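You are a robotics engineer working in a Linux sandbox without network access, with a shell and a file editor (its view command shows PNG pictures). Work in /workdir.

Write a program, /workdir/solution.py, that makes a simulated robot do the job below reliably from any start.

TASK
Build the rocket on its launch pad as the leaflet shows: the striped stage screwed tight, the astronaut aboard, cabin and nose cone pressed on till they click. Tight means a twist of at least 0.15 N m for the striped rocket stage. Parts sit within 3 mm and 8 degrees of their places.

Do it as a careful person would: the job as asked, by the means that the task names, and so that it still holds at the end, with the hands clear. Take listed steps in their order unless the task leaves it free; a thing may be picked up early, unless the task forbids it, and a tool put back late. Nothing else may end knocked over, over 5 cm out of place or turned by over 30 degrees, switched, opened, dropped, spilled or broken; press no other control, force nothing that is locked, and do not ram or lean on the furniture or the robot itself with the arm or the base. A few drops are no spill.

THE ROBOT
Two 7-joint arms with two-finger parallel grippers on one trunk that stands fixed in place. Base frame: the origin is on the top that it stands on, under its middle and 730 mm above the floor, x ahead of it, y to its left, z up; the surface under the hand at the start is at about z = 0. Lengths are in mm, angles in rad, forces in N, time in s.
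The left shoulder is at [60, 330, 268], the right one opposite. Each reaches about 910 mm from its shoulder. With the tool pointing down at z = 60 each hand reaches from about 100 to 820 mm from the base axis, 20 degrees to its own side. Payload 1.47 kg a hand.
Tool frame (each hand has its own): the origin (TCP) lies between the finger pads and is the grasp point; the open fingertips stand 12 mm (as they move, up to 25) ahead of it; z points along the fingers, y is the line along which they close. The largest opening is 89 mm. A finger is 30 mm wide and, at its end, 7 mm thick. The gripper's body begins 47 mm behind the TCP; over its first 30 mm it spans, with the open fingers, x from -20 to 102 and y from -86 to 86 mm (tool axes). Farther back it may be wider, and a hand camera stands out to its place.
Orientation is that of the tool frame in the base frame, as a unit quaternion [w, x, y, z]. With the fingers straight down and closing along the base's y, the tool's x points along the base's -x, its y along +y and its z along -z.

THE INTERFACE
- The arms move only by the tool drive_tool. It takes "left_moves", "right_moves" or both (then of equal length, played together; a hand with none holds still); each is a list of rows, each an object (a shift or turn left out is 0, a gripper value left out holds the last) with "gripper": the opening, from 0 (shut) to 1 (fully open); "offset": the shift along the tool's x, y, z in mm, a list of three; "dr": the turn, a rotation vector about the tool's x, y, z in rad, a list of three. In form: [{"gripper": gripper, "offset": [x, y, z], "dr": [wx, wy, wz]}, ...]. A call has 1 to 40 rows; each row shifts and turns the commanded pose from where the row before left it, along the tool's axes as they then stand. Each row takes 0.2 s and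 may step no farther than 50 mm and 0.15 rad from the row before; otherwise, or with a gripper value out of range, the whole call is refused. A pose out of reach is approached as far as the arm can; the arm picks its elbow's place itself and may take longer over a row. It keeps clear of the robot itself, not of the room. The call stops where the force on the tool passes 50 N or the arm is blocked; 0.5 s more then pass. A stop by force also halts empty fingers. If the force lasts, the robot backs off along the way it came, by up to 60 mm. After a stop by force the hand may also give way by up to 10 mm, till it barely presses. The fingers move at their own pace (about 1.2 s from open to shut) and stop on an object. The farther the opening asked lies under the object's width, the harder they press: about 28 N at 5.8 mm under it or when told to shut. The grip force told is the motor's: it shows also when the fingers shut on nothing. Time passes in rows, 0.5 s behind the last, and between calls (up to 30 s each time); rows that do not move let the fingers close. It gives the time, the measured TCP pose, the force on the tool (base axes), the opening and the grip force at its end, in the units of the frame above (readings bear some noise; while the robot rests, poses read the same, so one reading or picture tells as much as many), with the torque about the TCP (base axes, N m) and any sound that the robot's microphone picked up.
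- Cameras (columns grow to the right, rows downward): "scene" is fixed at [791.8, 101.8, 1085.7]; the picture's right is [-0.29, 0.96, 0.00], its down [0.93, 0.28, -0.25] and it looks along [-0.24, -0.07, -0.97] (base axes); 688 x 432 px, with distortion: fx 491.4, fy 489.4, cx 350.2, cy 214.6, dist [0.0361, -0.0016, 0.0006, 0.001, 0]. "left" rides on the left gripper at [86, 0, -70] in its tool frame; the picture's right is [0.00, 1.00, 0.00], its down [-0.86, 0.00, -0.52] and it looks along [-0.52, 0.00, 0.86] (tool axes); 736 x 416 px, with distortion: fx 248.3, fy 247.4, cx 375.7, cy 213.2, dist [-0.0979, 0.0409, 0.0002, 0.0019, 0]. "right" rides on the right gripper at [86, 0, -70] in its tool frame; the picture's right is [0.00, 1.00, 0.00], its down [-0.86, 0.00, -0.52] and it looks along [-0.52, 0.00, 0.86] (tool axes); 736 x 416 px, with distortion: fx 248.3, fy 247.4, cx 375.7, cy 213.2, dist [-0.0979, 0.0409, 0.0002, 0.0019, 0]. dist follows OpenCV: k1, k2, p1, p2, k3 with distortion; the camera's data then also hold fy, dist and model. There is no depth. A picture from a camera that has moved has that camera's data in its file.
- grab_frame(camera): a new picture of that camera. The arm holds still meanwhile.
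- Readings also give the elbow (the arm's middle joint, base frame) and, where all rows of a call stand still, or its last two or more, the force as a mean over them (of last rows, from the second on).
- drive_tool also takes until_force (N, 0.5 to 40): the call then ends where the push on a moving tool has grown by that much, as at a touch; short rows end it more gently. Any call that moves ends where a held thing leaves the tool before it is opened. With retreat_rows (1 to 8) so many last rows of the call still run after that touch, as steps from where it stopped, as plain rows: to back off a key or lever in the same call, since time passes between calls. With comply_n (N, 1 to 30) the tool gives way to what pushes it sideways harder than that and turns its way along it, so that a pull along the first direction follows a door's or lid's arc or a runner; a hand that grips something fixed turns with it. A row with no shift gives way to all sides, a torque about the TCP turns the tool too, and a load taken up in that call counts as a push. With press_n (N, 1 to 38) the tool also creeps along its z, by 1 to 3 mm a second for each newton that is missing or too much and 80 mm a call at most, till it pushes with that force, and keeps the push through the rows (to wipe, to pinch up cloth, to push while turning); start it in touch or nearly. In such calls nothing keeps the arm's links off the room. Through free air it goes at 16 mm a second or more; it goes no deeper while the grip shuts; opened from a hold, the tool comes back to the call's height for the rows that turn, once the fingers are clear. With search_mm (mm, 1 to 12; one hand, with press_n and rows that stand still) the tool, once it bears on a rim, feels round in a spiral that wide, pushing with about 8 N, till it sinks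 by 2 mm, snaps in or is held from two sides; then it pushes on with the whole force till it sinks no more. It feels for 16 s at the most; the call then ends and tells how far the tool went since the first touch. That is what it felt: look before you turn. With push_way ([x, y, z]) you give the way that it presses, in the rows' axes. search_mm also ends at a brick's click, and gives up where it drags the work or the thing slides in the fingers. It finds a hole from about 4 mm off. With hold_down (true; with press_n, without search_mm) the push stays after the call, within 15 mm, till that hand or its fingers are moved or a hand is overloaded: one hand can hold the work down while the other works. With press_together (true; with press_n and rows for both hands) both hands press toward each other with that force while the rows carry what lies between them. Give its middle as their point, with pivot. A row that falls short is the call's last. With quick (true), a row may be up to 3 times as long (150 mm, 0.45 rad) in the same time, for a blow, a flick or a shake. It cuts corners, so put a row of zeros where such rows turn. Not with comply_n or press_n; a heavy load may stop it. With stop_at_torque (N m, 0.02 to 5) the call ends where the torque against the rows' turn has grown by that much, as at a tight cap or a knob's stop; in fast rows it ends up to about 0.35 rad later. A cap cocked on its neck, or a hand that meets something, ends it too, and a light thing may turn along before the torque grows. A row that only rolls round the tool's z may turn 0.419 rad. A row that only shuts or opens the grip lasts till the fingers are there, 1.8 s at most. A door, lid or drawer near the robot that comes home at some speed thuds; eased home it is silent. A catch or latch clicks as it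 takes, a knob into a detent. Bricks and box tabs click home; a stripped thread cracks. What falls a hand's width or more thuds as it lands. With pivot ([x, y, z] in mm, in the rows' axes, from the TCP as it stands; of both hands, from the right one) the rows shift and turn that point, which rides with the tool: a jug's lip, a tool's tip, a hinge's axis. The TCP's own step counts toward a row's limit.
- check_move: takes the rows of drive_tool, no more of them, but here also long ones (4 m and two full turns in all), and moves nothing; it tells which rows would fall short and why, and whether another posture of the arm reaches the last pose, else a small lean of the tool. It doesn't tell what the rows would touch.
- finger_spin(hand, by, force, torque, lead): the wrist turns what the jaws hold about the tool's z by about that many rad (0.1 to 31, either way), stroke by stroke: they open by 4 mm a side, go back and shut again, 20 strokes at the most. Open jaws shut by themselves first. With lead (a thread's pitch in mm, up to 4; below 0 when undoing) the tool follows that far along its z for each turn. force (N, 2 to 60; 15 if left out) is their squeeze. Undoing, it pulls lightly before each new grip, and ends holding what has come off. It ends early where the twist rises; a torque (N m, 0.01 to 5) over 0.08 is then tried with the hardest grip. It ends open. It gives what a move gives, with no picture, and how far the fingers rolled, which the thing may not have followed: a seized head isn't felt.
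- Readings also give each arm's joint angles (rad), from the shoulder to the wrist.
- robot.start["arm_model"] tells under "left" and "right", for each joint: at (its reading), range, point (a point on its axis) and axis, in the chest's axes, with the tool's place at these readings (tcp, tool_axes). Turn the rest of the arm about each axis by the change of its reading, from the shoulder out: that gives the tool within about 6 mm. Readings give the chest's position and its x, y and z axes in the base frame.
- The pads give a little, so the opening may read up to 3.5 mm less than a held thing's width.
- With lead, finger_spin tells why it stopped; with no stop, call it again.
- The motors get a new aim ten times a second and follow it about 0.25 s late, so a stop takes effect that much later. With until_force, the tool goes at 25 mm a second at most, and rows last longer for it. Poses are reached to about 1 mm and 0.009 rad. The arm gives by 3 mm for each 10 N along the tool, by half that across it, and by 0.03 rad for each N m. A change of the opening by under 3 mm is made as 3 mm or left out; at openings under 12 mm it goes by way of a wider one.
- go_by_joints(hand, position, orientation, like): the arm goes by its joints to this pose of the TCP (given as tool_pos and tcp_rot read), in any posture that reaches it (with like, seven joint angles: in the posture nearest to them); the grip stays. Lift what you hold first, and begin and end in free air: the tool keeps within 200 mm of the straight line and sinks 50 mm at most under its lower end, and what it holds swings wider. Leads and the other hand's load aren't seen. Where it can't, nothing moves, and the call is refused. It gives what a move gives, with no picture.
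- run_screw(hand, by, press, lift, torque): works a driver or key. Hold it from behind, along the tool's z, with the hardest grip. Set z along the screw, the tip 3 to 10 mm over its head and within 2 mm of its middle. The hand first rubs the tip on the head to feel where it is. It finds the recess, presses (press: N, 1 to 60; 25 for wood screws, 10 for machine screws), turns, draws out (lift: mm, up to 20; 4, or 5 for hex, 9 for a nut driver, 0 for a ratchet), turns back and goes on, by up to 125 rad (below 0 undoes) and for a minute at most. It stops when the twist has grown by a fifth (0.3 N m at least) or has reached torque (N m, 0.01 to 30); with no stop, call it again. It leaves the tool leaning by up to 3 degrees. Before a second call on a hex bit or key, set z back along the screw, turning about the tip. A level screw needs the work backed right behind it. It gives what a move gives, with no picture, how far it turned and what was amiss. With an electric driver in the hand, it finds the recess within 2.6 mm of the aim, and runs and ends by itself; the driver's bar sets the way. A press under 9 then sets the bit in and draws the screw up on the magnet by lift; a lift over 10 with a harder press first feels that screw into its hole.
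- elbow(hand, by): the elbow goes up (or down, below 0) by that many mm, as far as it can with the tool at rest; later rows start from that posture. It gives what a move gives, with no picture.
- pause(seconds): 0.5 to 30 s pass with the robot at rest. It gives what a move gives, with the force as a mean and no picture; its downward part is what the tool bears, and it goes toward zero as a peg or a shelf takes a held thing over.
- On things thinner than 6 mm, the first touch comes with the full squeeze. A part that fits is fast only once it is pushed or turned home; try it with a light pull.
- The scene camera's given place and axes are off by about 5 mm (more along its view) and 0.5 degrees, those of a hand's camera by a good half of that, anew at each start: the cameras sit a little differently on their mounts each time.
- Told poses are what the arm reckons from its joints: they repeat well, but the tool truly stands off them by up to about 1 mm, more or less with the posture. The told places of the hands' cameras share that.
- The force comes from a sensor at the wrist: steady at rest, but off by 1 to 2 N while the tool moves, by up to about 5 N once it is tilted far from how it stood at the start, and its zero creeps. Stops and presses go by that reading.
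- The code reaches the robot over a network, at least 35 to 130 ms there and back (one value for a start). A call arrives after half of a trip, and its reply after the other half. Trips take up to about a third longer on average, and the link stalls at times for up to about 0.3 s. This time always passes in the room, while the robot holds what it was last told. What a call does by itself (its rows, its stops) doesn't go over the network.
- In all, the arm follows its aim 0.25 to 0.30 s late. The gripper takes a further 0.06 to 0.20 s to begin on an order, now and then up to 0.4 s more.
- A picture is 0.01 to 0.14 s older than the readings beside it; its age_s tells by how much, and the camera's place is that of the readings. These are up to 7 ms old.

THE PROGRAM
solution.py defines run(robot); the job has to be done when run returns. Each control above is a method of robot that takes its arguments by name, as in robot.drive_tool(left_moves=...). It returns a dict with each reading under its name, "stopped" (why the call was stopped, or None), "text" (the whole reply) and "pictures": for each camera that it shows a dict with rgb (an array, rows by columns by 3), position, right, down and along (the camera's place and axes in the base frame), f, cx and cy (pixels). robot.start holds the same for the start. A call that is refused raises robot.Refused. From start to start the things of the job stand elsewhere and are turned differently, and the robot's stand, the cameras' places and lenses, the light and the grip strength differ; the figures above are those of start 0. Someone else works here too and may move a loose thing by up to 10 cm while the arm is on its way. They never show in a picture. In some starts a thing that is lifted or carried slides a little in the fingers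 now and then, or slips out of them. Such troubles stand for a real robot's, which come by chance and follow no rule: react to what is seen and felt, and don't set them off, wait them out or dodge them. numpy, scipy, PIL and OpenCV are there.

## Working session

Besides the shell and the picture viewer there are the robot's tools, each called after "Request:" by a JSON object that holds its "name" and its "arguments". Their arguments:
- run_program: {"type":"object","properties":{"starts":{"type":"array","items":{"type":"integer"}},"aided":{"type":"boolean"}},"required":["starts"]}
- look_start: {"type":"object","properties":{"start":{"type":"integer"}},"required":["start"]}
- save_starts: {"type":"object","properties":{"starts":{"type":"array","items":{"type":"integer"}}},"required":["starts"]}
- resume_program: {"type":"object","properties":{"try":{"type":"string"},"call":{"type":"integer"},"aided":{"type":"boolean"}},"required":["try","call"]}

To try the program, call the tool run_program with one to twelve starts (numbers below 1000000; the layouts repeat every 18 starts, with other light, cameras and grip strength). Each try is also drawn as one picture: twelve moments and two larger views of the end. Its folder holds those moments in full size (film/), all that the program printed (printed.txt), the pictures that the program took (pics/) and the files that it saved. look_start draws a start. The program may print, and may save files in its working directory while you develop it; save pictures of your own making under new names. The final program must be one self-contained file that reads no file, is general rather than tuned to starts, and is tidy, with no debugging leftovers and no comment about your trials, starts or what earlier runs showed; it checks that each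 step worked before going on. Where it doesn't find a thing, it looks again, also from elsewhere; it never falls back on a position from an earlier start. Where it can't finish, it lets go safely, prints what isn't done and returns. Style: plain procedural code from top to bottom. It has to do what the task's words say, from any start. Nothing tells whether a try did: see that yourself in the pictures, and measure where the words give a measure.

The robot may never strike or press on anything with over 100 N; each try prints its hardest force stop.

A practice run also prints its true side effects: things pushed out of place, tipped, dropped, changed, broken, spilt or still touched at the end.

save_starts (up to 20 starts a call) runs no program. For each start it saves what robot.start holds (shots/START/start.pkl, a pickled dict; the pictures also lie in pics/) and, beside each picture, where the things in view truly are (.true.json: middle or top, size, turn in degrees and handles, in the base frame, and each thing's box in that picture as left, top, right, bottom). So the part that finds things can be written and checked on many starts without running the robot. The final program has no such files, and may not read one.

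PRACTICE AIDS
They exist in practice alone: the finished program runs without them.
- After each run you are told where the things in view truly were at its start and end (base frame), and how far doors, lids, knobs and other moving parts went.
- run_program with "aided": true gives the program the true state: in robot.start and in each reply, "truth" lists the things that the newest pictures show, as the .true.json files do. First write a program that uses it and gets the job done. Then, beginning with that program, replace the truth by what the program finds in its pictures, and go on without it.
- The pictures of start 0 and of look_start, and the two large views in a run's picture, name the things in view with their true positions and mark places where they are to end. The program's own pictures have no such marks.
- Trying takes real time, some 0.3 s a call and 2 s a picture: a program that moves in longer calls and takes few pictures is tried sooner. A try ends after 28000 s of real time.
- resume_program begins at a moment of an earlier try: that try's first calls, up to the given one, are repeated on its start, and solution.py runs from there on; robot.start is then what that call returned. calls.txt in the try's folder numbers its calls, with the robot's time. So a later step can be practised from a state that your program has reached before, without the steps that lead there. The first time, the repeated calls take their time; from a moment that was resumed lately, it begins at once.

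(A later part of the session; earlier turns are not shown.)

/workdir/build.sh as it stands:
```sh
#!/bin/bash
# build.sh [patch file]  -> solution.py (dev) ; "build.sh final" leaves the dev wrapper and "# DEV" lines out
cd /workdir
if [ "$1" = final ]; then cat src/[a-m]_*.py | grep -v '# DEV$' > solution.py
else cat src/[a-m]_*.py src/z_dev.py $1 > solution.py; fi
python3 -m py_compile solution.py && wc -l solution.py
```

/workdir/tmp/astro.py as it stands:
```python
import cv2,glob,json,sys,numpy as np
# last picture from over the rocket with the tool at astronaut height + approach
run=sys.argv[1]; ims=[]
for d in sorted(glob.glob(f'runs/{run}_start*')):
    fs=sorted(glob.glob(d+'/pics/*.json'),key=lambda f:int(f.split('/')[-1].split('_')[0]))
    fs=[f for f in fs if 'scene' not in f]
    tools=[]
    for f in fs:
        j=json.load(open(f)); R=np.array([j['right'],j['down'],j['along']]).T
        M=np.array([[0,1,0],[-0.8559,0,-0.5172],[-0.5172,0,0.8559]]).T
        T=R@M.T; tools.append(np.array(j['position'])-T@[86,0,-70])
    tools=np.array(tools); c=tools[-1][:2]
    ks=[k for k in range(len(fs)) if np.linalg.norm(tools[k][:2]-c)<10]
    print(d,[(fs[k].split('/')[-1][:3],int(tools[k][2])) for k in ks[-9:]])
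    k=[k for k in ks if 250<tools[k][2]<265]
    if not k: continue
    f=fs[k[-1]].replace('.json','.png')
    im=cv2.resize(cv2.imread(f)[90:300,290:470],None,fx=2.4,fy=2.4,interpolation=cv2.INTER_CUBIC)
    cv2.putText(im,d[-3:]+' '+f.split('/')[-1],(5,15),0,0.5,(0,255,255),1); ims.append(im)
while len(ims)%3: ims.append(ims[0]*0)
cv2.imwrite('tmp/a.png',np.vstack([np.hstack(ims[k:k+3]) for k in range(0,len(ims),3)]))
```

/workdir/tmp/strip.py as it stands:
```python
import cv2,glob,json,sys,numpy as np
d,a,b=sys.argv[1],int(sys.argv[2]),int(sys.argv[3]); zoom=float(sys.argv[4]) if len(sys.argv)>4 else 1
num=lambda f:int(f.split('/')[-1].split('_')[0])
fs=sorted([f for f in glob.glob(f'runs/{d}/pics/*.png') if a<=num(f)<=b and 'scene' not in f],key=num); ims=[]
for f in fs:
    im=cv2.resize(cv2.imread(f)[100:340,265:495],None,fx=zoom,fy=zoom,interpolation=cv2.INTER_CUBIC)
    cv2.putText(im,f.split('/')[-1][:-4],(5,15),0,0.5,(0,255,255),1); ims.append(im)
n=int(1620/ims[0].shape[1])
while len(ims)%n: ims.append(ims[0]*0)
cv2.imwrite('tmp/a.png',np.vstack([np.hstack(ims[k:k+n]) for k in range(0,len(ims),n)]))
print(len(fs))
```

View /workdir/tmp/a.png

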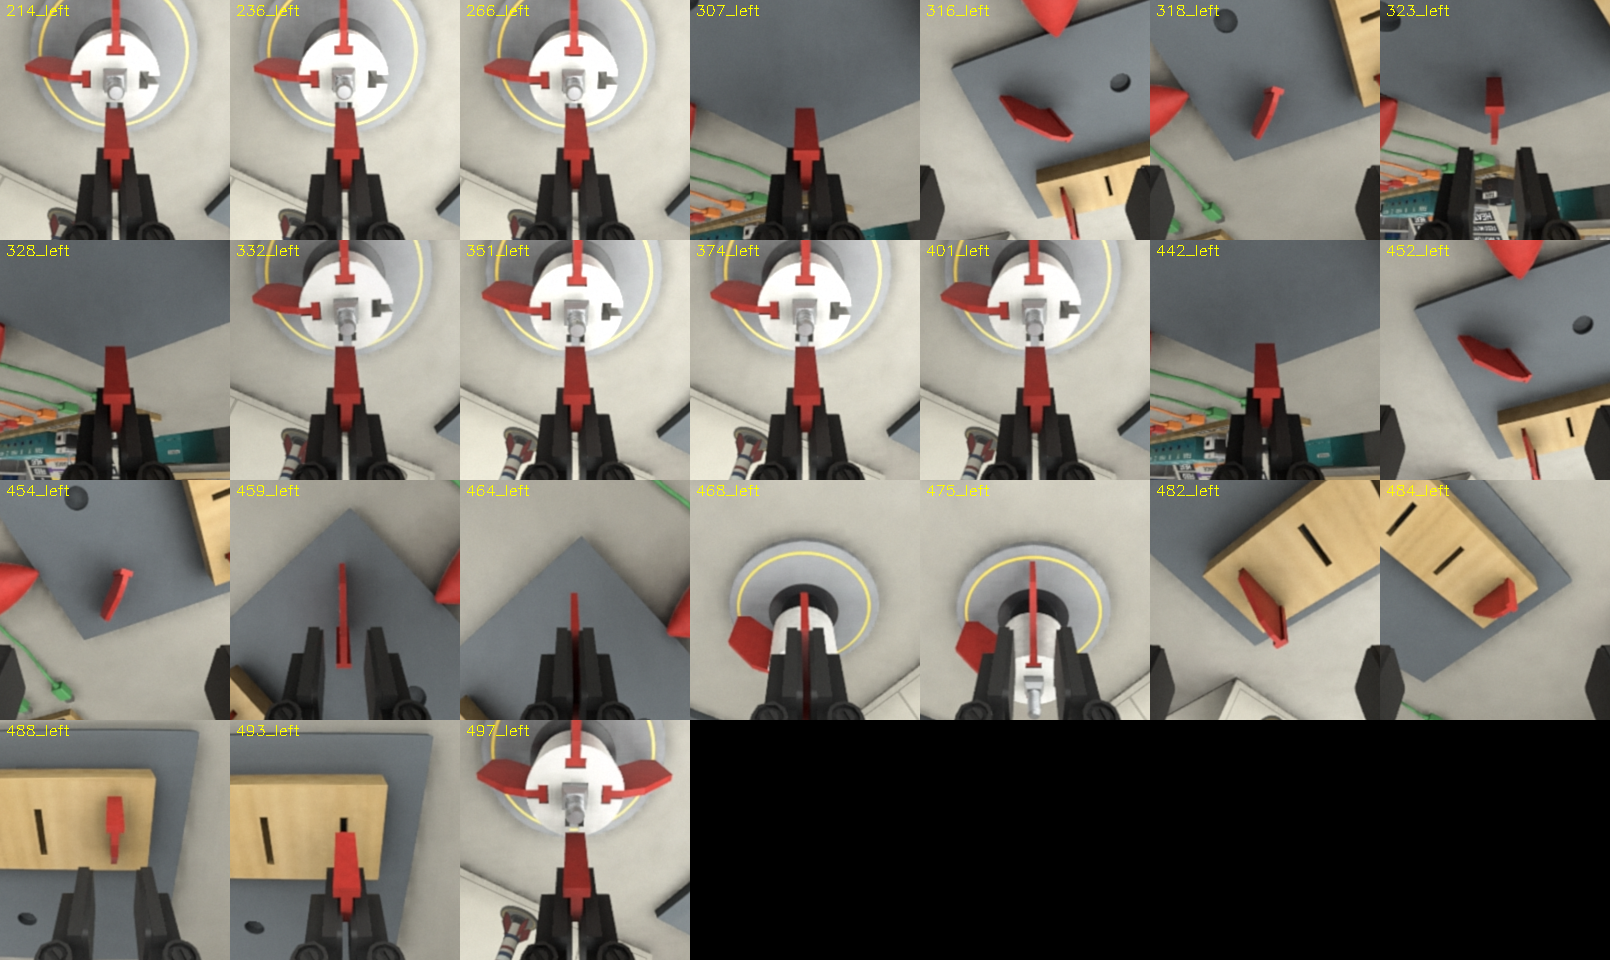

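Request:
{"name": "run_program", "arguments": {"starts": [306,307,308,309,310,311], "aided": false}}

```text
start 306: the program ran to its end; ended at 1053 s after 535 calls; force stops 0; side effects: none; picture: runs/042_start306/film.png
truly, at the start (base frame, mm): launch pad middle [457.0, 16.0, 52.0], turned 115.0 degrees; rocket nozzle middle [441.0, -149.0, 12.0], turned -55.0 degrees; slotted tail section middle [431.0, -313.0, 34.0], turned -164.0 degrees; locking ring middle [534.0, -254.0, 17.0], turned 102.0 degrees; rocket fin middle [587.0, 275.0, 43.0], turned 85.0 degrees; rocket fin middle [537.0, 279.0, 43.0], turned 85.0 degrees; rocket fin middle [488.0, 283.0, 43.0], turned 85.0 degrees; rocket fin middle [438.0, 287.0, 43.0], turned 85.0 degrees; astronaut figure middle [451.0, 170.0, 23.0], turned -25.0 degrees; striped rocket stage middle [647.0, -34.0, 29.0], turned 164.0 degrees; rocket cabin middle [592.0, 122.0, 20.0], turned 91.0 degrees; nose cone middle [398.0, 404.0, 31.0], turned -147.0 degrees; hull board middle [491.0, -296.0, 6.0], turned 88.0 degrees; toy rocket leaflet middle [174.0, 6.0, 133.0], turned 89.0 degrees; fin board middle [527.0, 341.0, 17.0], turned 85.0 degrees
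truly, at the end (base frame, mm): launch pad middle [456.0, 16.0, 52.0], turned 115.0 degrees; rocket nozzle middle [456.0, 17.0, 24.0], turned -70.0 degrees; slotted tail section middle [457.0, 16.0, 58.0], turned -155.0 degrees; locking ring middle [457.0, 17.0, 85.0], turned 134.0 degrees; rocket fin middle [442.0, 48.0, 49.0], turned 115.0 degrees; rocket fin middle [489.0, 31.0, 49.0], turned 25.0 degrees; rocket fin middle [425.0, 1.0, 49.0], turned -155.0 degrees; rocket fin middle [472.0, -16.0, 49.0], turned -65.0 degrees; striped rocket stage middle [456.0, 16.0, 118.0], turned 168.0 degrees; rocket cabin middle [456.0, 16.0, 160.0], turned 79.0 degrees; nose cone middle [456.0, 16.0, 208.0], turned 70.0 degrees; toy rocket leaflet middle [174.0, 6.0, 133.0], turned 89.0 degrees; hull board middle [491.0, -296.0, 6.0], turned 88.0 degrees; fin board middle [527.0, 341.0, 17.0], turned 85.0 degrees
put_on ring: the fingers missed the ring
Not done: nothing

start 307: the program ran to its end; ended at 1276 s after 725 calls; force stops 0; side effects: none; picture: runs/042_start307/film.png
truly, at the start (base frame, mm): launch pad middle [413.0, -106.0, 52.0], turned 90.0 degrees; rocket nozzle middle [576.0, -184.0, 12.0], turned -126.0 degrees; slotted tail section middle [418.0, -293.0, 34.0], turned 110.0 degrees; locking ring middle [392.0, -397.0, 17.0], turned -137.0 degrees; rocket fin middle [532.0, 169.0, 43.0], turned 84.0 degrees; rocket fin middle [482.0, 175.0, 43.0], turned 84.0 degrees; rocket fin middle [433.0, 180.0, 43.0], turned 84.0 degrees; rocket fin middle [383.0, 186.0, 43.0], turned 84.0 degrees; astronaut figure middle [418.0, 54.0, 23.0], turned -31.0 degrees; striped rocket stage middle [652.0, -162.0, 29.0], turned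 15.0 degrees; rocket cabin middle [588.0, 253.0, 32.0], turned 165.0 degrees; nose cone middle [509.0, 89.0, 20.0], turned 131.0 degrees; hull board middle [481.0, -398.0, 6.0], turned 87.0 degrees; fin board middle [474.0, 237.0, 17.0], turned 84.0 degrees; toy rocket leaflet middle [169.0, -41.0, 133.0], turned 94.0 degrees
truly, at the end (base frame, mm): launch pad middle [412.0, -106.0, 52.0], turned 90.0 degrees; rocket nozzle middle [412.0, -107.0, 24.0], turned -103.0 degrees; slotted tail section middle [412.0, -106.0, 58.0], turned 90.0 degrees; locking ring middle [413.0, -106.0, 85.0], turned -54.0 degrees; rocket fin middle [412.0, -70.0, 49.0], turned 90.0 degrees; rocket fin middle [448.0, -106.0, 49.0], turned 0.0 degrees; rocket fin middle [376.0, -106.0, 49.0], turned -180.0 degrees; rocket fin middle [412.0, -141.0, 49.0], turned -90.0 degrees; striped rocket stage middle [412.0, -106.0, 118.0], turned -11.0 degrees; rocket cabin middle [412.0, -106.0, 160.0], turned 124.0 degrees; nose cone middle [412.0, -106.0, 208.0], turned 20.0 degrees; hull board middle [481.0, -398.0, 6.0], turned 87.0 degrees; fin board middle [473.0, 237.0, 17.0], turned 84.0 degrees
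put_on fin 2: the fin 2 slipped out of the left hand
put_on fin 2: the fin 2 does not go in
put_on fin 2: the fin 2 does not go in
put_on ring: the fingers missed the ring
put_on nose: the nose slipped out of the left hand
Not done: nothing

start 308: the program ran to its end; ended at 920 s after 502 calls; force stops 0; side effects: none; picture: runs/042_start308/film.png
truly, at the start (base frame, mm): launch pad middle [467.0, 58.0, 52.0], turned 106.0 degrees; rocket nozzle middle [639.0, 80.0, 12.0], turned 82.0 degrees; slotted tail section middle [501.0, -87.0, 22.0], turned -122.0 degrees; locking ring middle [374.0, -225.0, 12.0], turned 178.0 degrees; rocket fin middle [536.0, 248.0, 43.0], turned 92.0 degrees; rocket fin middle [486.0, 246.0, 43.0], turned 92.0 degrees; rocket fin middle [436.0, 245.0, 43.0], turned 92.0 degrees; rocket fin middle [386.0, 243.0, 43.0], turned 92.0 degrees; astronaut figure middle [345.0, 127.0, 23.0], turned -146.0 degrees; striped rocket stage middle [657.0, -90.0, 29.0], turned 80.0 degrees; rocket cabin middle [540.0, 316.0, 32.0], turned 71.0 degrees; nose cone middle [369.0, 438.0, 27.0], turned -178.0 degrees; hull board middle [520.0, -290.0, 6.0], turned 79.0 degrees; toy rocket leaflet middle [172.0, 18.0, 133.0], turned 94.0 degrees; fin board middle [469.0, 307.0, 17.0], turned 92.0 degrees
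truly, at the end (base frame, mm): launch pad middle [467.0, 58.0, 52.0], turned 106.0 degrees; rocket nozzle middle [466.0, 58.0, 24.0], turned 150.0 degrees; slotted tail section middle [467.0, 58.0, 58.0], turned -75.0 degrees; locking ring middle [467.0, 59.0, 85.0], turned -130.0 degrees; rocket fin middle [458.0, 92.0, 49.0], turned 105.0 degrees; rocket fin middle [432.0, 48.0, 49.0], turned -165.0 degrees; rocket fin middle [476.0, 23.0, 49.0], turned -75.0 degrees; rocket fin middle [501.0, 67.0, 49.0], turned 15.0 degrees; astronaut figure middle [467.0, 58.0, 175.0], turned -123.0 degrees; striped rocket stage middle [467.0, 58.0, 118.0], turned 83.0 degrees; rocket cabin middle [467.0, 58.0, 160.0], turned -14.0 degrees; nose cone middle [467.0, 58.0, 208.0], turned 32.0 degrees; hull board middle [520.0, -290.0, 6.0], turned 79.0 degrees; toy rocket leaflet middle [172.0, 18.0, 133.0], turned 94.0 degrees; fin board middle [468.0, 307.0, 17.0], turned 92.0 degrees
Not done: nothing

start 309: the program ran to its end; ended at 1011 s after 564 calls; force stops 0; side effects: none; picture: runs/042_start309/film.png
truly, at the start (base frame, mm): launch pad middle [476.0, -67.0, 52.0], turned 122.0 degrees; rocket nozzle middle [342.0, -379.0, 20.0], turned -135.0 degrees; slotted tail section middle [543.0, -371.0, 34.0], turned 164.0 degrees; locking ring middle [620.0, -80.0, 5.0], turned 105.0 degrees; rocket fin middle [575.0, 179.0, 43.0], turned 86.0 degrees; rocket fin middle [525.0, 183.0, 43.0], turned 86.0 degrees; rocket fin middle [475.0, 187.0, 43.0], turned 86.0 degrees; rocket fin middle [425.0, 190.0, 43.0], turned 86.0 degrees; astronaut figure middle [484.0, 80.0, 23.0], turned -83.0 degrees; striped rocket stage middle [477.0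, -271.0, 41.0], turned 11.0 degrees; rocket cabin middle [562.0, 100.0, 26.0], turned -144.0 degrees; nose cone middle [599.0, 268.0, 31.0], turned -154.0 degrees; fin board middle [515.0, 245.0, 17.0], turned 86.0 degrees; toy rocket leaflet middle [218.0, -83.0, 133.0], turned 91.0 degrees; hull board middle [493.0, -332.0, 6.0], turned 90.0 degrees
truly, at the end (base frame, mm): launch pad middle [475.0, -67.0, 52.0], turned 122.0 degrees; rocket nozzle middle [475.0, -67.0, 24.0], turned -125.0 degrees; slotted tail section middle [475.0, -67.0, 58.0], turned 120.0 degrees; locking ring middle [476.0, -68.0, 85.0], turned 92.0 degrees; rocket fin middle [457.0, -36.0, 49.0], turned 120.0 degrees; rocket fin middle [506.0, -49.0, 49.0], turned 30.0 degrees; rocket fin middle [493.0, -98.0, 49.0], turned -60.0 degrees; rocket fin middle [445.0, -85.0, 49.0], turned -150.0 degrees; striped rocket stage middle [475.0, -67.0, 118.0], turned 36.0 degrees; rocket cabin middle [475.0, -67.0, 160.0], turned -117.0 degrees; nose cone middle [475.0, -67.0, 208.0], turned -3.0 degrees; toy rocket leaflet middle [218.0, -83.0, 133.0], turned 91.0 degrees; hull board middle [493.0, -332.0, 6.0], turned 90.0 degrees; green test lead middle [381.0, 490.0, 3.0]; green lead plug middle [281.0, 452.0, 7.0], turned 90.0 degrees; green lead plug middle [281.0, 528.0, 7.0], turned 90.0 degrees
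put_on tail: the tail is no longer where it was
put_on fin 3: the fin 3 slipped out of the left hand
Not done: nothing

start 310: the program ran to its end; ended at 854 s after 495 calls; force stops 0; side effects: none; picture: runs/042_start310/film.png
truly, at the start (base frame, mm): launch pad middle [421.0, -41.0, 52.0], turned 7.0 degrees; rocket nozzle middle [388.0, -250.0, 20.0], turned -145.0 degrees; slotted tail section middle [541.0, -355.0, 34.0], turned -113.0 degrees; locking ring middle [634.0, -102.0, 5.0], turned -31.0 degrees; rocket fin middle [587.0, 174.0, 43.0], turned 93.0 degrees; rocket fin middle [537.0, 171.0, 43.0], turned 93.0 degrees; rocket fin middle [487.0, 168.0, 43.0], turned 93.0 degrees; rocket fin middle [437.0, 166.0, 43.0], turned 93.0 degrees; astronaut figure middle [335.0, 164.0, 23.0], turned 118.0 degrees; striped rocket stage middle [535.0, -197.0, 29.0], turned 26.0 degrees; rocket cabin middle [541.0, 5.0, 20.0], turned 74.0 degrees; nose cone middle [580.0, 418.0, 20.0], turned 20.0 degrees; toy rocket leaflet middle [183.0, -36.0, 133.0], turned 93.0 degrees; hull board middle [491.0, -379.0, 6.0], turned 92.0 degrees; fin board middle [519.0, 231.0, 17.0], turned 93.0 degrees
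truly, at the end (base frame, mm): launch pad middle [421.0, -40.0, 52.0], turned 7.0 degrees; rocket nozzle middle [420.0, -40.0, 24.0], turned 173.0 degrees; slotted tail section middle [421.0, -40.0, 58.0], turned -83.0 degrees; locking ring middle [421.0, -41.0, 85.0], turned -43.0 degrees; rocket fin middle [416.0, -5.0, 49.0], turned 97.0 degrees; rocket fin middle [385.0, -44.0, 49.0], turned -173.0 degrees; rocket fin middle [456.0, -35.0, 49.0], turned 7.0 degrees; rocket fin middle [426.0, -75.0, 49.0], turned -83.0 degrees; striped rocket stage middle [421.0, -40.0, 118.0], turned 12.0 degrees; rocket cabin middle [421.0, -40.0, 160.0], turned 62.0 degrees; nose cone middle [421.0, -40.0, 208.0], turned 7.0 degrees; toy rocket leaflet middle [183.0, -36.0, 133.0], turned 93.0 degrees; fin board middle [518.0, 231.0, 17.0], turned 93.0 degrees; hull board middle [491.0, -379.0, 6.0], turned 92.0 degrees
Not done: nothing

start 311: the program ran to its end; ended at 977 s after 535 calls; force stops 0; side effects: none; picture: runs/042_start311/film.png
truly, at the start (base frame, mm): launch pad middle [470.0, -37.0, 52.0], turned -162.0 degrees; rocket nozzle middle [604.0, -232.0, 24.0], turned -33.0 degrees; slotted tail section middle [365.0, -388.0, 34.0], turned 24.0 degrees; locking ring middle [495.0, -383.0, 17.0], turned -82.0 degrees; rocket fin middle [543.0, 238.0, 43.0], turned 92.0 degrees; rocket fin middle [493.0, 236.0, 43.0], turned 92.0 degrees; rocket fin middle [443.0, 235.0, 43.0], turned 92.0 degrees; rocket fin middle [393.0, 233.0, 43.0], turned 92.0 degrees; astronaut figure middle [658.0, 213.0, 23.0], turned -35.0 degrees; striped rocket stage middle [464.0, -481.0, 34.0], turned 134.0 degrees; rocket cabin middle [392.0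, 143.0, 20.0], turned -132.0 degrees; nose cone middle [495.0, 77.0, 20.0], turned -91.0 degrees; hull board middle [504.0, -333.0, 6.0], turned 90.0 degrees; toy rocket leaflet middle [182.0, -25.0, 133.0], turned 87.0 degrees; fin board middle [476.0, 297.0, 17.0], turned 92.0 degrees
truly, at the end (base frame, mm): launch pad middle [469.0, -37.0, 52.0], turned -161.0 degrees; rocket nozzle middle [468.0, -37.0, 24.0], turned 12.0 degrees; slotted tail section middle [470.0, -38.0, 58.0], turned 19.0 degrees; locking ring middle [470.0, -37.0, 85.0], turned -5.0 degrees; rocket fin middle [458.0, -4.0, 49.0], turned 109.0 degrees; rocket fin middle [436.0, -49.0, 49.0], turned -161.0 degrees; rocket fin middle [504.0, -27.0, 49.0], turned 19.0 degrees; rocket fin middle [481.0, -71.0, 49.0], turned -71.0 degrees; striped rocket stage middle [469.0, -37.0, 118.0], turned -107.0 degrees; rocket cabin middle [469.0, -37.0, 160.0], turned -98.0 degrees; nose cone middle [469.0, -37.0, 208.0], turned 35.0 degrees; hull board middle [504.0, -333.0, 6.0], turned 90.0 degrees; green test lead middle [381.0, 540.0, 3.0]; green lead plug middle [281.0, 502.0, 7.0], turned 90.0 degrees; fin board middle [476.0, 297.0, 17.0], turned 92.0 degrees
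Not done: nothing
```

```bash
cd /workdir; python3 tmp/astro.py 042 > /dev/null; cp tmp/a.png tmp/b.png; ls runs/042_start307/pics/*.png | xargs -n1 basename | sort -n | sed 's/.png//' | tr '\n' ' '; python3 tmp/strip.py 042_start307 115 480
```

```text
000_left 000_right 000_scene 006_left 009_left 011_left 015_right 017_right 020_right 022_scene 025_left 028_right 033_left 035_left 037_left 040_left 042_left 046_right 048_right 050_right 053_right 055_right 060_right 063_right 070_right 075_right 080_right 087_right 093_right 096_right 101_right 106_right 111_right 118_right 123_left 126_left 130_left 136_left 140_left 147_left 151_left 153_left 158_left 169_left 171_left 172_scene 174_left 177_left 181_left 186_left 191_left 200_left 210_left 226_left 246_left 258_right 260_right 266_left 271_left 275_left 285_left 294_left 304_left 313_left 323_left 325_left 330_left 336_left 340_left 353_left 357_left 359_left 363_left 368_left 372_left 380_left 385_left 387_left 391_left 396_left 401_left 407_left 413_right 415_right 419_right 428_right 430_right 432_right 434_right 438_right 443_right 447_right 453_right 459_right 464_right 469_right 475_right 479_right 486_right 488_right 492_right 497_right 501_right 508_right 512_right 517_right 532_right 551_right 568_right 584_right 610_right 615_left 617_left 621_left 626_left 631_left 640_left 644_right 661_left 663_left 667_left 672_left 676_left 682_left 687_left 689_left 695_left 700_left 708_left 710_left 711_scene 713_left 715_left 719_left 724_left 728_left 736_left 738_left 743_left 748_left 752_left 758_left 762_right 64
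```

View /workdir/tmp/b.png

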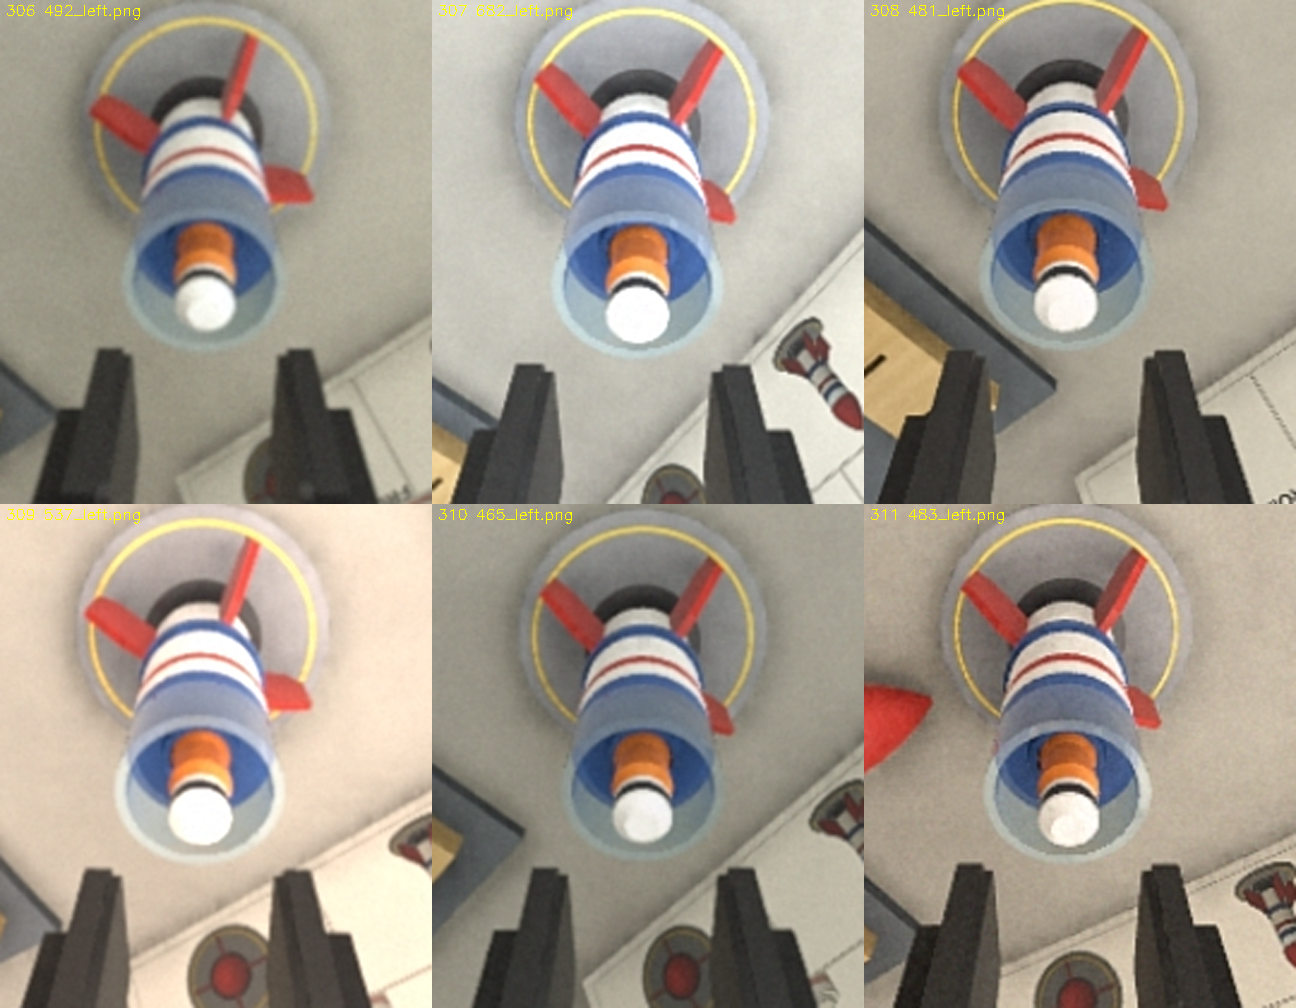

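View /workdir/tmp/a.png

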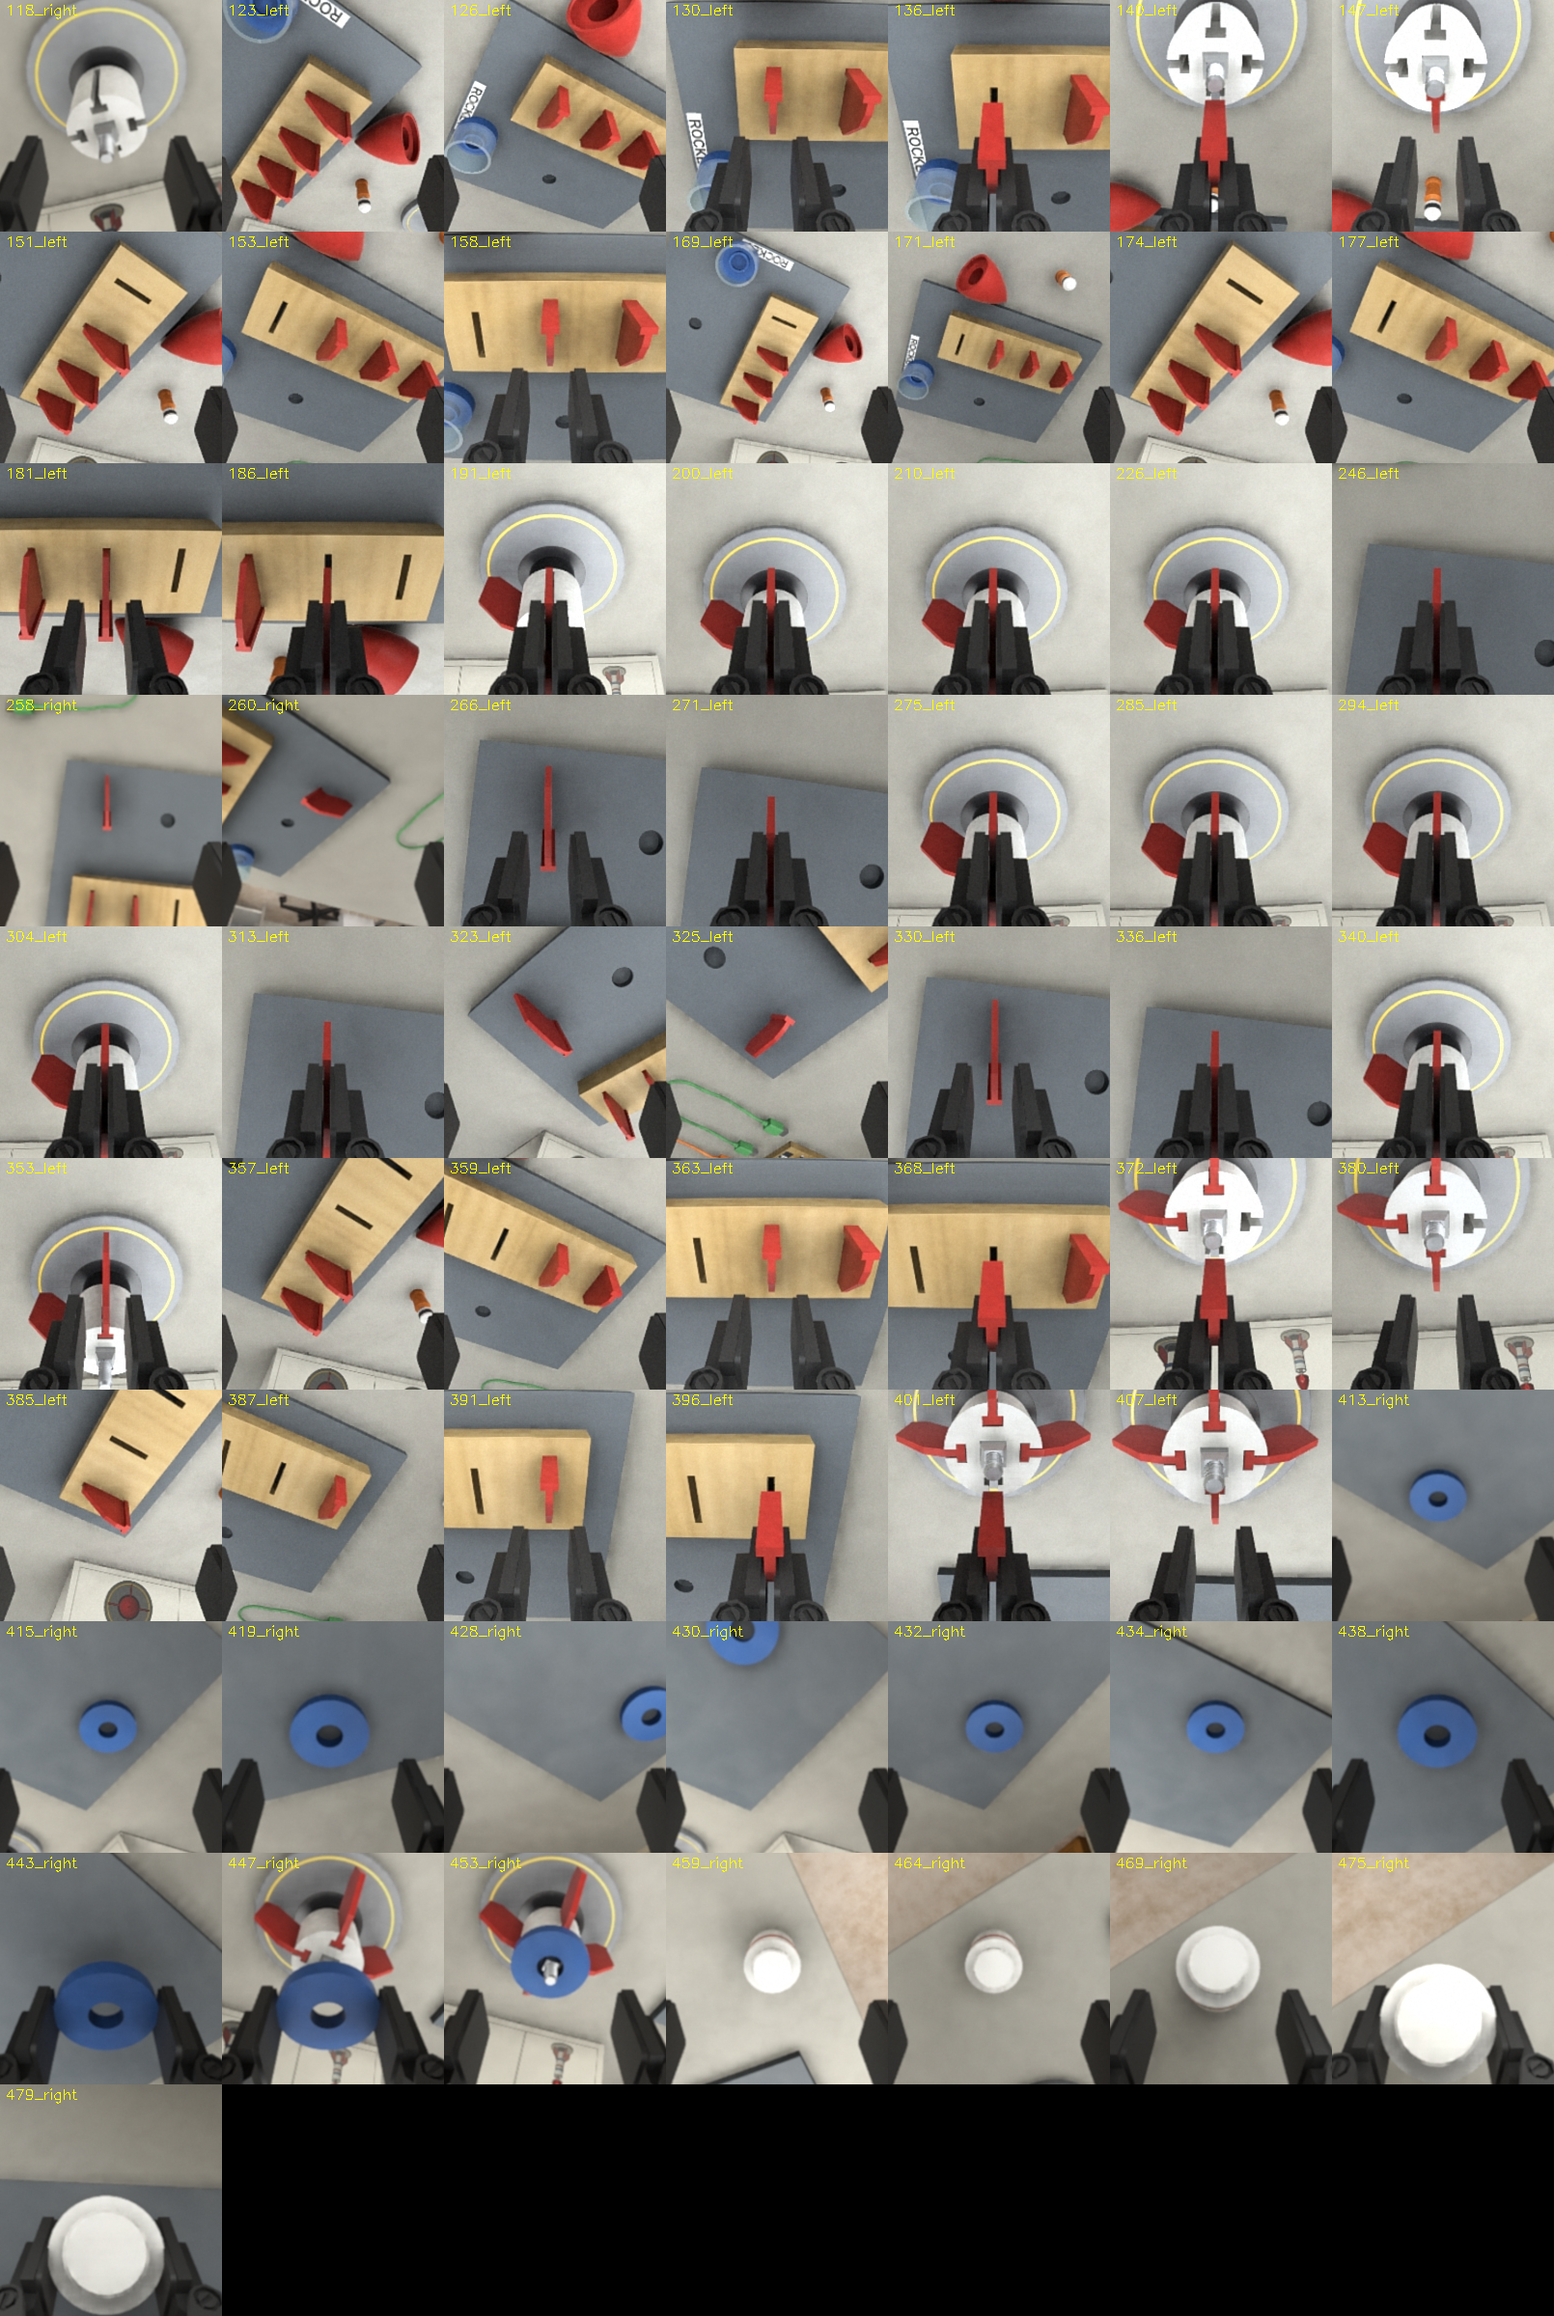

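```bash
cd /workdir; cat src/z_dev.py; cat tmp/stop.py; grep -n "DEV" src/j_build.py src/i_grasp.py; cat tmp/f.sh
```

```text
# ---- development wrapper (not part of the final program)
import pickle, time as _time, traceback, os, sys
np.set_printoptions(precision=2, suppress=True, linewidth=200)
_SHOTS = []
_snap = snap
def snap(camera, tag=''):
    r = STATE["robot"].grab_frame(camera=camera); pic = r["pictures"][camera]
    f = sys._getframe(1); tag = f.f_code.co_name
    while tag in ('look_round', 'sight_on_rocket', 'look_closely'): f = f.f_back; tag = f.f_code.co_name
    _SHOTS.append(dict(pic, tag=tag + ':' + _STEP[0], hand=camera, gap={h: finger_gap(h) for h in HANDS}, truth=r.get('truth'),
                       things={n: t['pose'].copy() for n, t in STATE['things'].items()}, held=dict(STATE['held']), time=STATE['now']['time_s'],
                       inhand={n: t['in hand'].copy() for n, t in STATE['things'].items() if 'in hand' in t}, rocket=list(STATE['rocket']), table=dict(STATE['table']),
                       cal={k: v.copy() for k, v in STATE['mount error'].items()}, aim={h: told_pose(h) for h in HANDS}, joints={h: joint_angles(h) for h in HANDS}, arms=STATE['arms'], chest=STATE['chest']))
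    if r.get('truth'): STATE['truth'] = r['truth']; _watch(r['truth'], camera)
    return make_view(pic, camera)
_LAST = {}
def _watch(truth, camera):
    for t in truth:
        if 'centre' not in t: continue
        c = np.array(t['centre'], float); key = t['name']
        if 'fin' in key and 'board' not in key or [u['name'] for u in truth].count(key) > 1 or 'plug' in key: continue
        if key in _LAST and np.linalg.norm(c - _LAST[key]) > 4 and _WORDS.get(kind_of(_STEP[0]), '?') not in key: print('TRUTH moved', key, _LAST[key], c, 'at', STATE['now']['time_s'], 'step', _STEP[0])
        _LAST[key] = c
    n = STATE['held'].get(camera)
    if n:
        T = [t for t in truth if _WORDS[kind_of(n)] in t['name']]
        if T:
            p = told_pose(camera) @ STATE['things'][n]['in hand']; m = carry(p, SHAPES[kind_of(n)]['middle'])
            t = min(T, key=lambda t: np.linalg.norm(m - t['centre'])); d = told_pose(camera)[:3, :3].T @ (t['centre'] - m); dt = t['tilt'] - np.degrees(np.arccos(np.clip(p[2, 2], -1, 1)))
            print('TRUTH slid' if np.linalg.norm(d) > 4 or abs(dt) > 4 else '   truth in hand', n, d.round(1), 'dtilt', round(dt, 1))
_act = act
def act(control, **a):
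    try: return _act(control, **a)
    finally:
        r = STATE['now']
        h = a.get('hand') or ('left' if 'left_moves' in a else 'right')
        extra = [l for l in r['text'].split('\n') if not l.startswith(('time_s', 'left_', 'right_', 'chest', 'left joints', 'right joints', 'hardest', 'stops so'))]
        extra = [l for l in extra if 'as much as was asked' not in l and 'torque grew by the amount' not in l]
        if extra or VERBOSE:
            print('   .', r['time_s'], control, h, {k: v for k, v in a.items() if 'moves' not in k and k not in ('hand', 'position', 'orientation', 'like')} or '', r[h + '_tool_pos'], 'F', r[h + '_wrist_force'], 'gap', r[h + '_finger_gap'], ' | '.join(extra)[:330])
VERBOSE = False
_STEP = ['']
_WORDS = dict(pad='launch pad', nozzle='nozzle', tail='tail', ring='locking', fin='rocket fin', astronaut='astro', stage='stage', cabin='cabin', nose='nose', leaflet='leaflet')
def _vs_truth(name, pose):
    m = carry(pose, SHAPES[kind_of(name)]['middle'])
    T = [t for t in STATE.get('truth') or [] if _WORDS.get(kind_of(name), name) in t['name']]
    s = f"at {m.round(1)} tilt {np.degrees(np.arccos(np.clip(pose[2, 2], -1, 1))):.0f}"
    if not T: return s
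    t = min(T, key=lambda t: np.linalg.norm(m - t['centre']))
    return s + f" | truth off {(m - t['centre']).round(1)} tilt {t['tilt']} dyaw {np.degrees(wrap(heading(pose[:3, 0]) - np.radians(t['yaw']), (np.pi / 2 if name == 'pad' else FURNITURE[name] if name in FURNITURE else LOOKS[kind_of(name)][1]) or 1e-9)):.1f}"
_search = search
def search(names, views, middle, within):
    r = _search(names, views, middle, within)
    for n in names: print('   search', n, len(views), within, f'{r[n][0]:.2f} {_vs_truth(n, r[n][1])}' if n in r else 'none')
    return r
_find_furniture = find_furniture
def find_furniture(name, views, *a, **k):
    r = _find_furniture(name, views, *a, **k)
    print('   furniture', name, len(views), f'{edge_share(SHAPES[name], pose_of(name), views, solids([name])):.2f} {_vs_truth(name, pose_of(name))}' if r else 'none')
    return r
_do_step = do_step
def do_step(step, name):
    k = STEPS.index((step, name))
    if k < STATE.get('resume at', 0): return True
    STATE['resume at'] = k
    if not STATE.pop('just resumed', False): checkpoint(f'{k} {step.__name__} {name}')
    _STEP[0] = name
    if k >= STOP_AT: raise Trouble('dev stop')
    return _do_step(step, name)
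STOP_AT = 99
LIMIT = 3000
def checkpoint(tag):
    os.makedirs('/workdir/ckpt', exist_ok=True)
    act('pause', seconds=0.5)
    keep = {k: v for k, v in STATE.items() if k not in ('robot', 'now', 'truth')}
    keep['things'] = {n: {k: v for k, v in t.items() if k not in ('shape', 'views')} for n, t in STATE['things'].items()}
    pickle.dump(keep, open('/workdir/ckpt/%s.pkl' % _key(STATE['now']), 'wb'))
    print('==', tag, 'time', STATE['now']['time_s'], 'call', _CALLS[0], 'real', round(_time.time() - _T0[0]), 'shots', len(_SHOTS), flush=True)
def _key(r):
    return '%.1f_%.0f_%.0f' % (r['time_s'], r['left_tool_pos'][0], r['right_tool_pos'][0])
_survey = survey
def survey():
    robot = STATE['robot']
    if robot.start['time_s'] < 1:
        _survey(); print('   leaflet', _vs_truth('leaflet', pose_of('leaflet'))); print('   pad', _vs_truth('pad', pose_of('pad')), {k: np.r_[v[:3, 3], turn_vector(v[:3, :3]) * 1000].round(1).tolist() for k, v in STATE['mount error'].items()}); return
    import glob
    files = glob.glob('/workdir/ckpt/*.pkl')
    parts = lambda f: [float(x) for x in os.path.basename(f)[:-4].split('_')]
    off = lambda f: abs(parts(f)[0] - robot.start['time_s']) + abs(parts(f)[1] - robot.start['left_tool_pos'][0]) + abs(parts(f)[2] - robot.start['right_tool_pos'][0])
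    print('resumed', min(files, key=off), off(min(files, key=off)))
    STATE.update(pickle.load(open(min(files, key=off), 'rb')), robot=robot, now=robot.start)
    STATE['just resumed'] = True
    for n, t in STATE['things'].items(): t['shape'] = SHAPES[t['kind']]
_CALLS = [0]; _T0 = [0]
class _Counting:
    def __init__(self, robot): self.robot, self.start = robot, robot.start
    def __getattr__(self, name):
        f = getattr(self.robot, name)
        if name == 'Refused': return f
        def call(**a):
            _CALLS[0] += 1
            if _time.time() - _T0[0] > LIMIT: raise RuntimeError('dev time limit')
            return f(**a)
        return call
def show(tag, pose, ref=None):
    p = pose if ref is None else inverse(ref) @ pose
    print('  ', tag, p[:3, 3], 'deg', np.degrees(turn_vector(p[:3, :3])))
_run = run
def run(robot):
    t0 = _T0[0] = _time.time(); c0 = _time.process_time()
    log = open('log.txt', 'w', buffering=1); out = sys.stdout; sys.stdout = log
    try: _run(_Counting(robot))
    except Exception: traceback.print_exc(file=log)
    finally:
        pickle.dump(_SHOTS, open('shots.pkl', 'wb'))
        print('real', round(_time.time() - t0), 'cpu', round(_time.process_time() - c0), 'MB', __import__('resource').getrusage(0).ru_maxrss // 1024, 'pictures', len(_SHOTS), 'sim', STATE['now']['time_s'])
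        sys.stdout = out; log.close()
        print(''.join(l for l in open('log.txt') if not l.startswith(('  ', '=='))))
STOP_AT = 3
src/j_build.py:42:    print('   over seat', np.array(shares), np.array([(pose - seat)[2, 3] for pose in poses]))  # DEV
src/j_build.py:60:    show('seat check', pose, seat)  # DEV
src/j_build.py:78:        before = pose_of("pad")  # DEV
src/j_build.py:82:        show('pad moved', pose_of("pad"), before); b4 = pose_of(base)  # DEV
src/j_build.py:85:        show('guide ' + base, guide, b4)  # DEV
src/j_build.py:117:        print('   left', round(left, 1), np.array(aside), felt(hand))  # DEV
src/j_build.py:205:        print('   roll', round(wrist_roll(hand), 2), stopped, felt(hand), told_pose(hand)[:3, 3])  # DEV
src/j_build.py:218:        print('   tighten', round(wrist_roll(hand), 2), felt(hand), told_pose(hand)[:3, 3])  # DEV
src/j_build.py:235:        show('stage from tool', pose_of(name), STATE["aim"][hand])  # DEV
src/j_build.py:266:            print('   press', force, (told_pose(hand) - goal)[:3, 3], felt(hand))  # DEV
src/i_grasp.py:145:    print('   in hand evidence', np.round(evidence))  # DEV
src/i_grasp.py:149:    print('   pixels', pixels)  # DEV
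src/i_grasp.py:157:    was = thing["in hand"]  # DEV
src/i_grasp.py:159:    show('in hand', thing["in hand"] @ inverse(was))  # DEV
src/i_grasp.py:173:    before = thing["pose"]  # DEV
src/i_grasp.py:176:    show(f'last look, share {share:.2f}', thing["pose"], before)  # DEV
src/i_grasp.py:186:        print('   floor', told_pose(hand)[2, 3] - finger_reach(gap), felt(hand))  # DEV
src/i_grasp.py:190:    print('   gripped', name, gap, STATE["now"][hand + "_gripper_force"])  # DEV
src/i_grasp.py:220:    print('   set down lean', np.degrees(angle_between(thing["pose"][:3, 2], Z)).round(), 'tool', np.degrees(angle_between(goal[:3, 2], -Z)).round(), middle_of(name))  # DEV
src/i_grasp.py:236:        print('   planned', hand, cost)  # DEV
f () 
{ 
    grep -v 'in hand evidence\|pixels\|   track\|pad moved\|guide' runs/$1/log.txt | sed -n "/== $2 /,/== $3 /p" | cut -c1-230;
    echo
}
```

```bash
cd /workdir; echo "STOP_AT = 7" > tmp/stop.py; bash build.sh tmp/stop.py
```

```text
2264 solution.py
```

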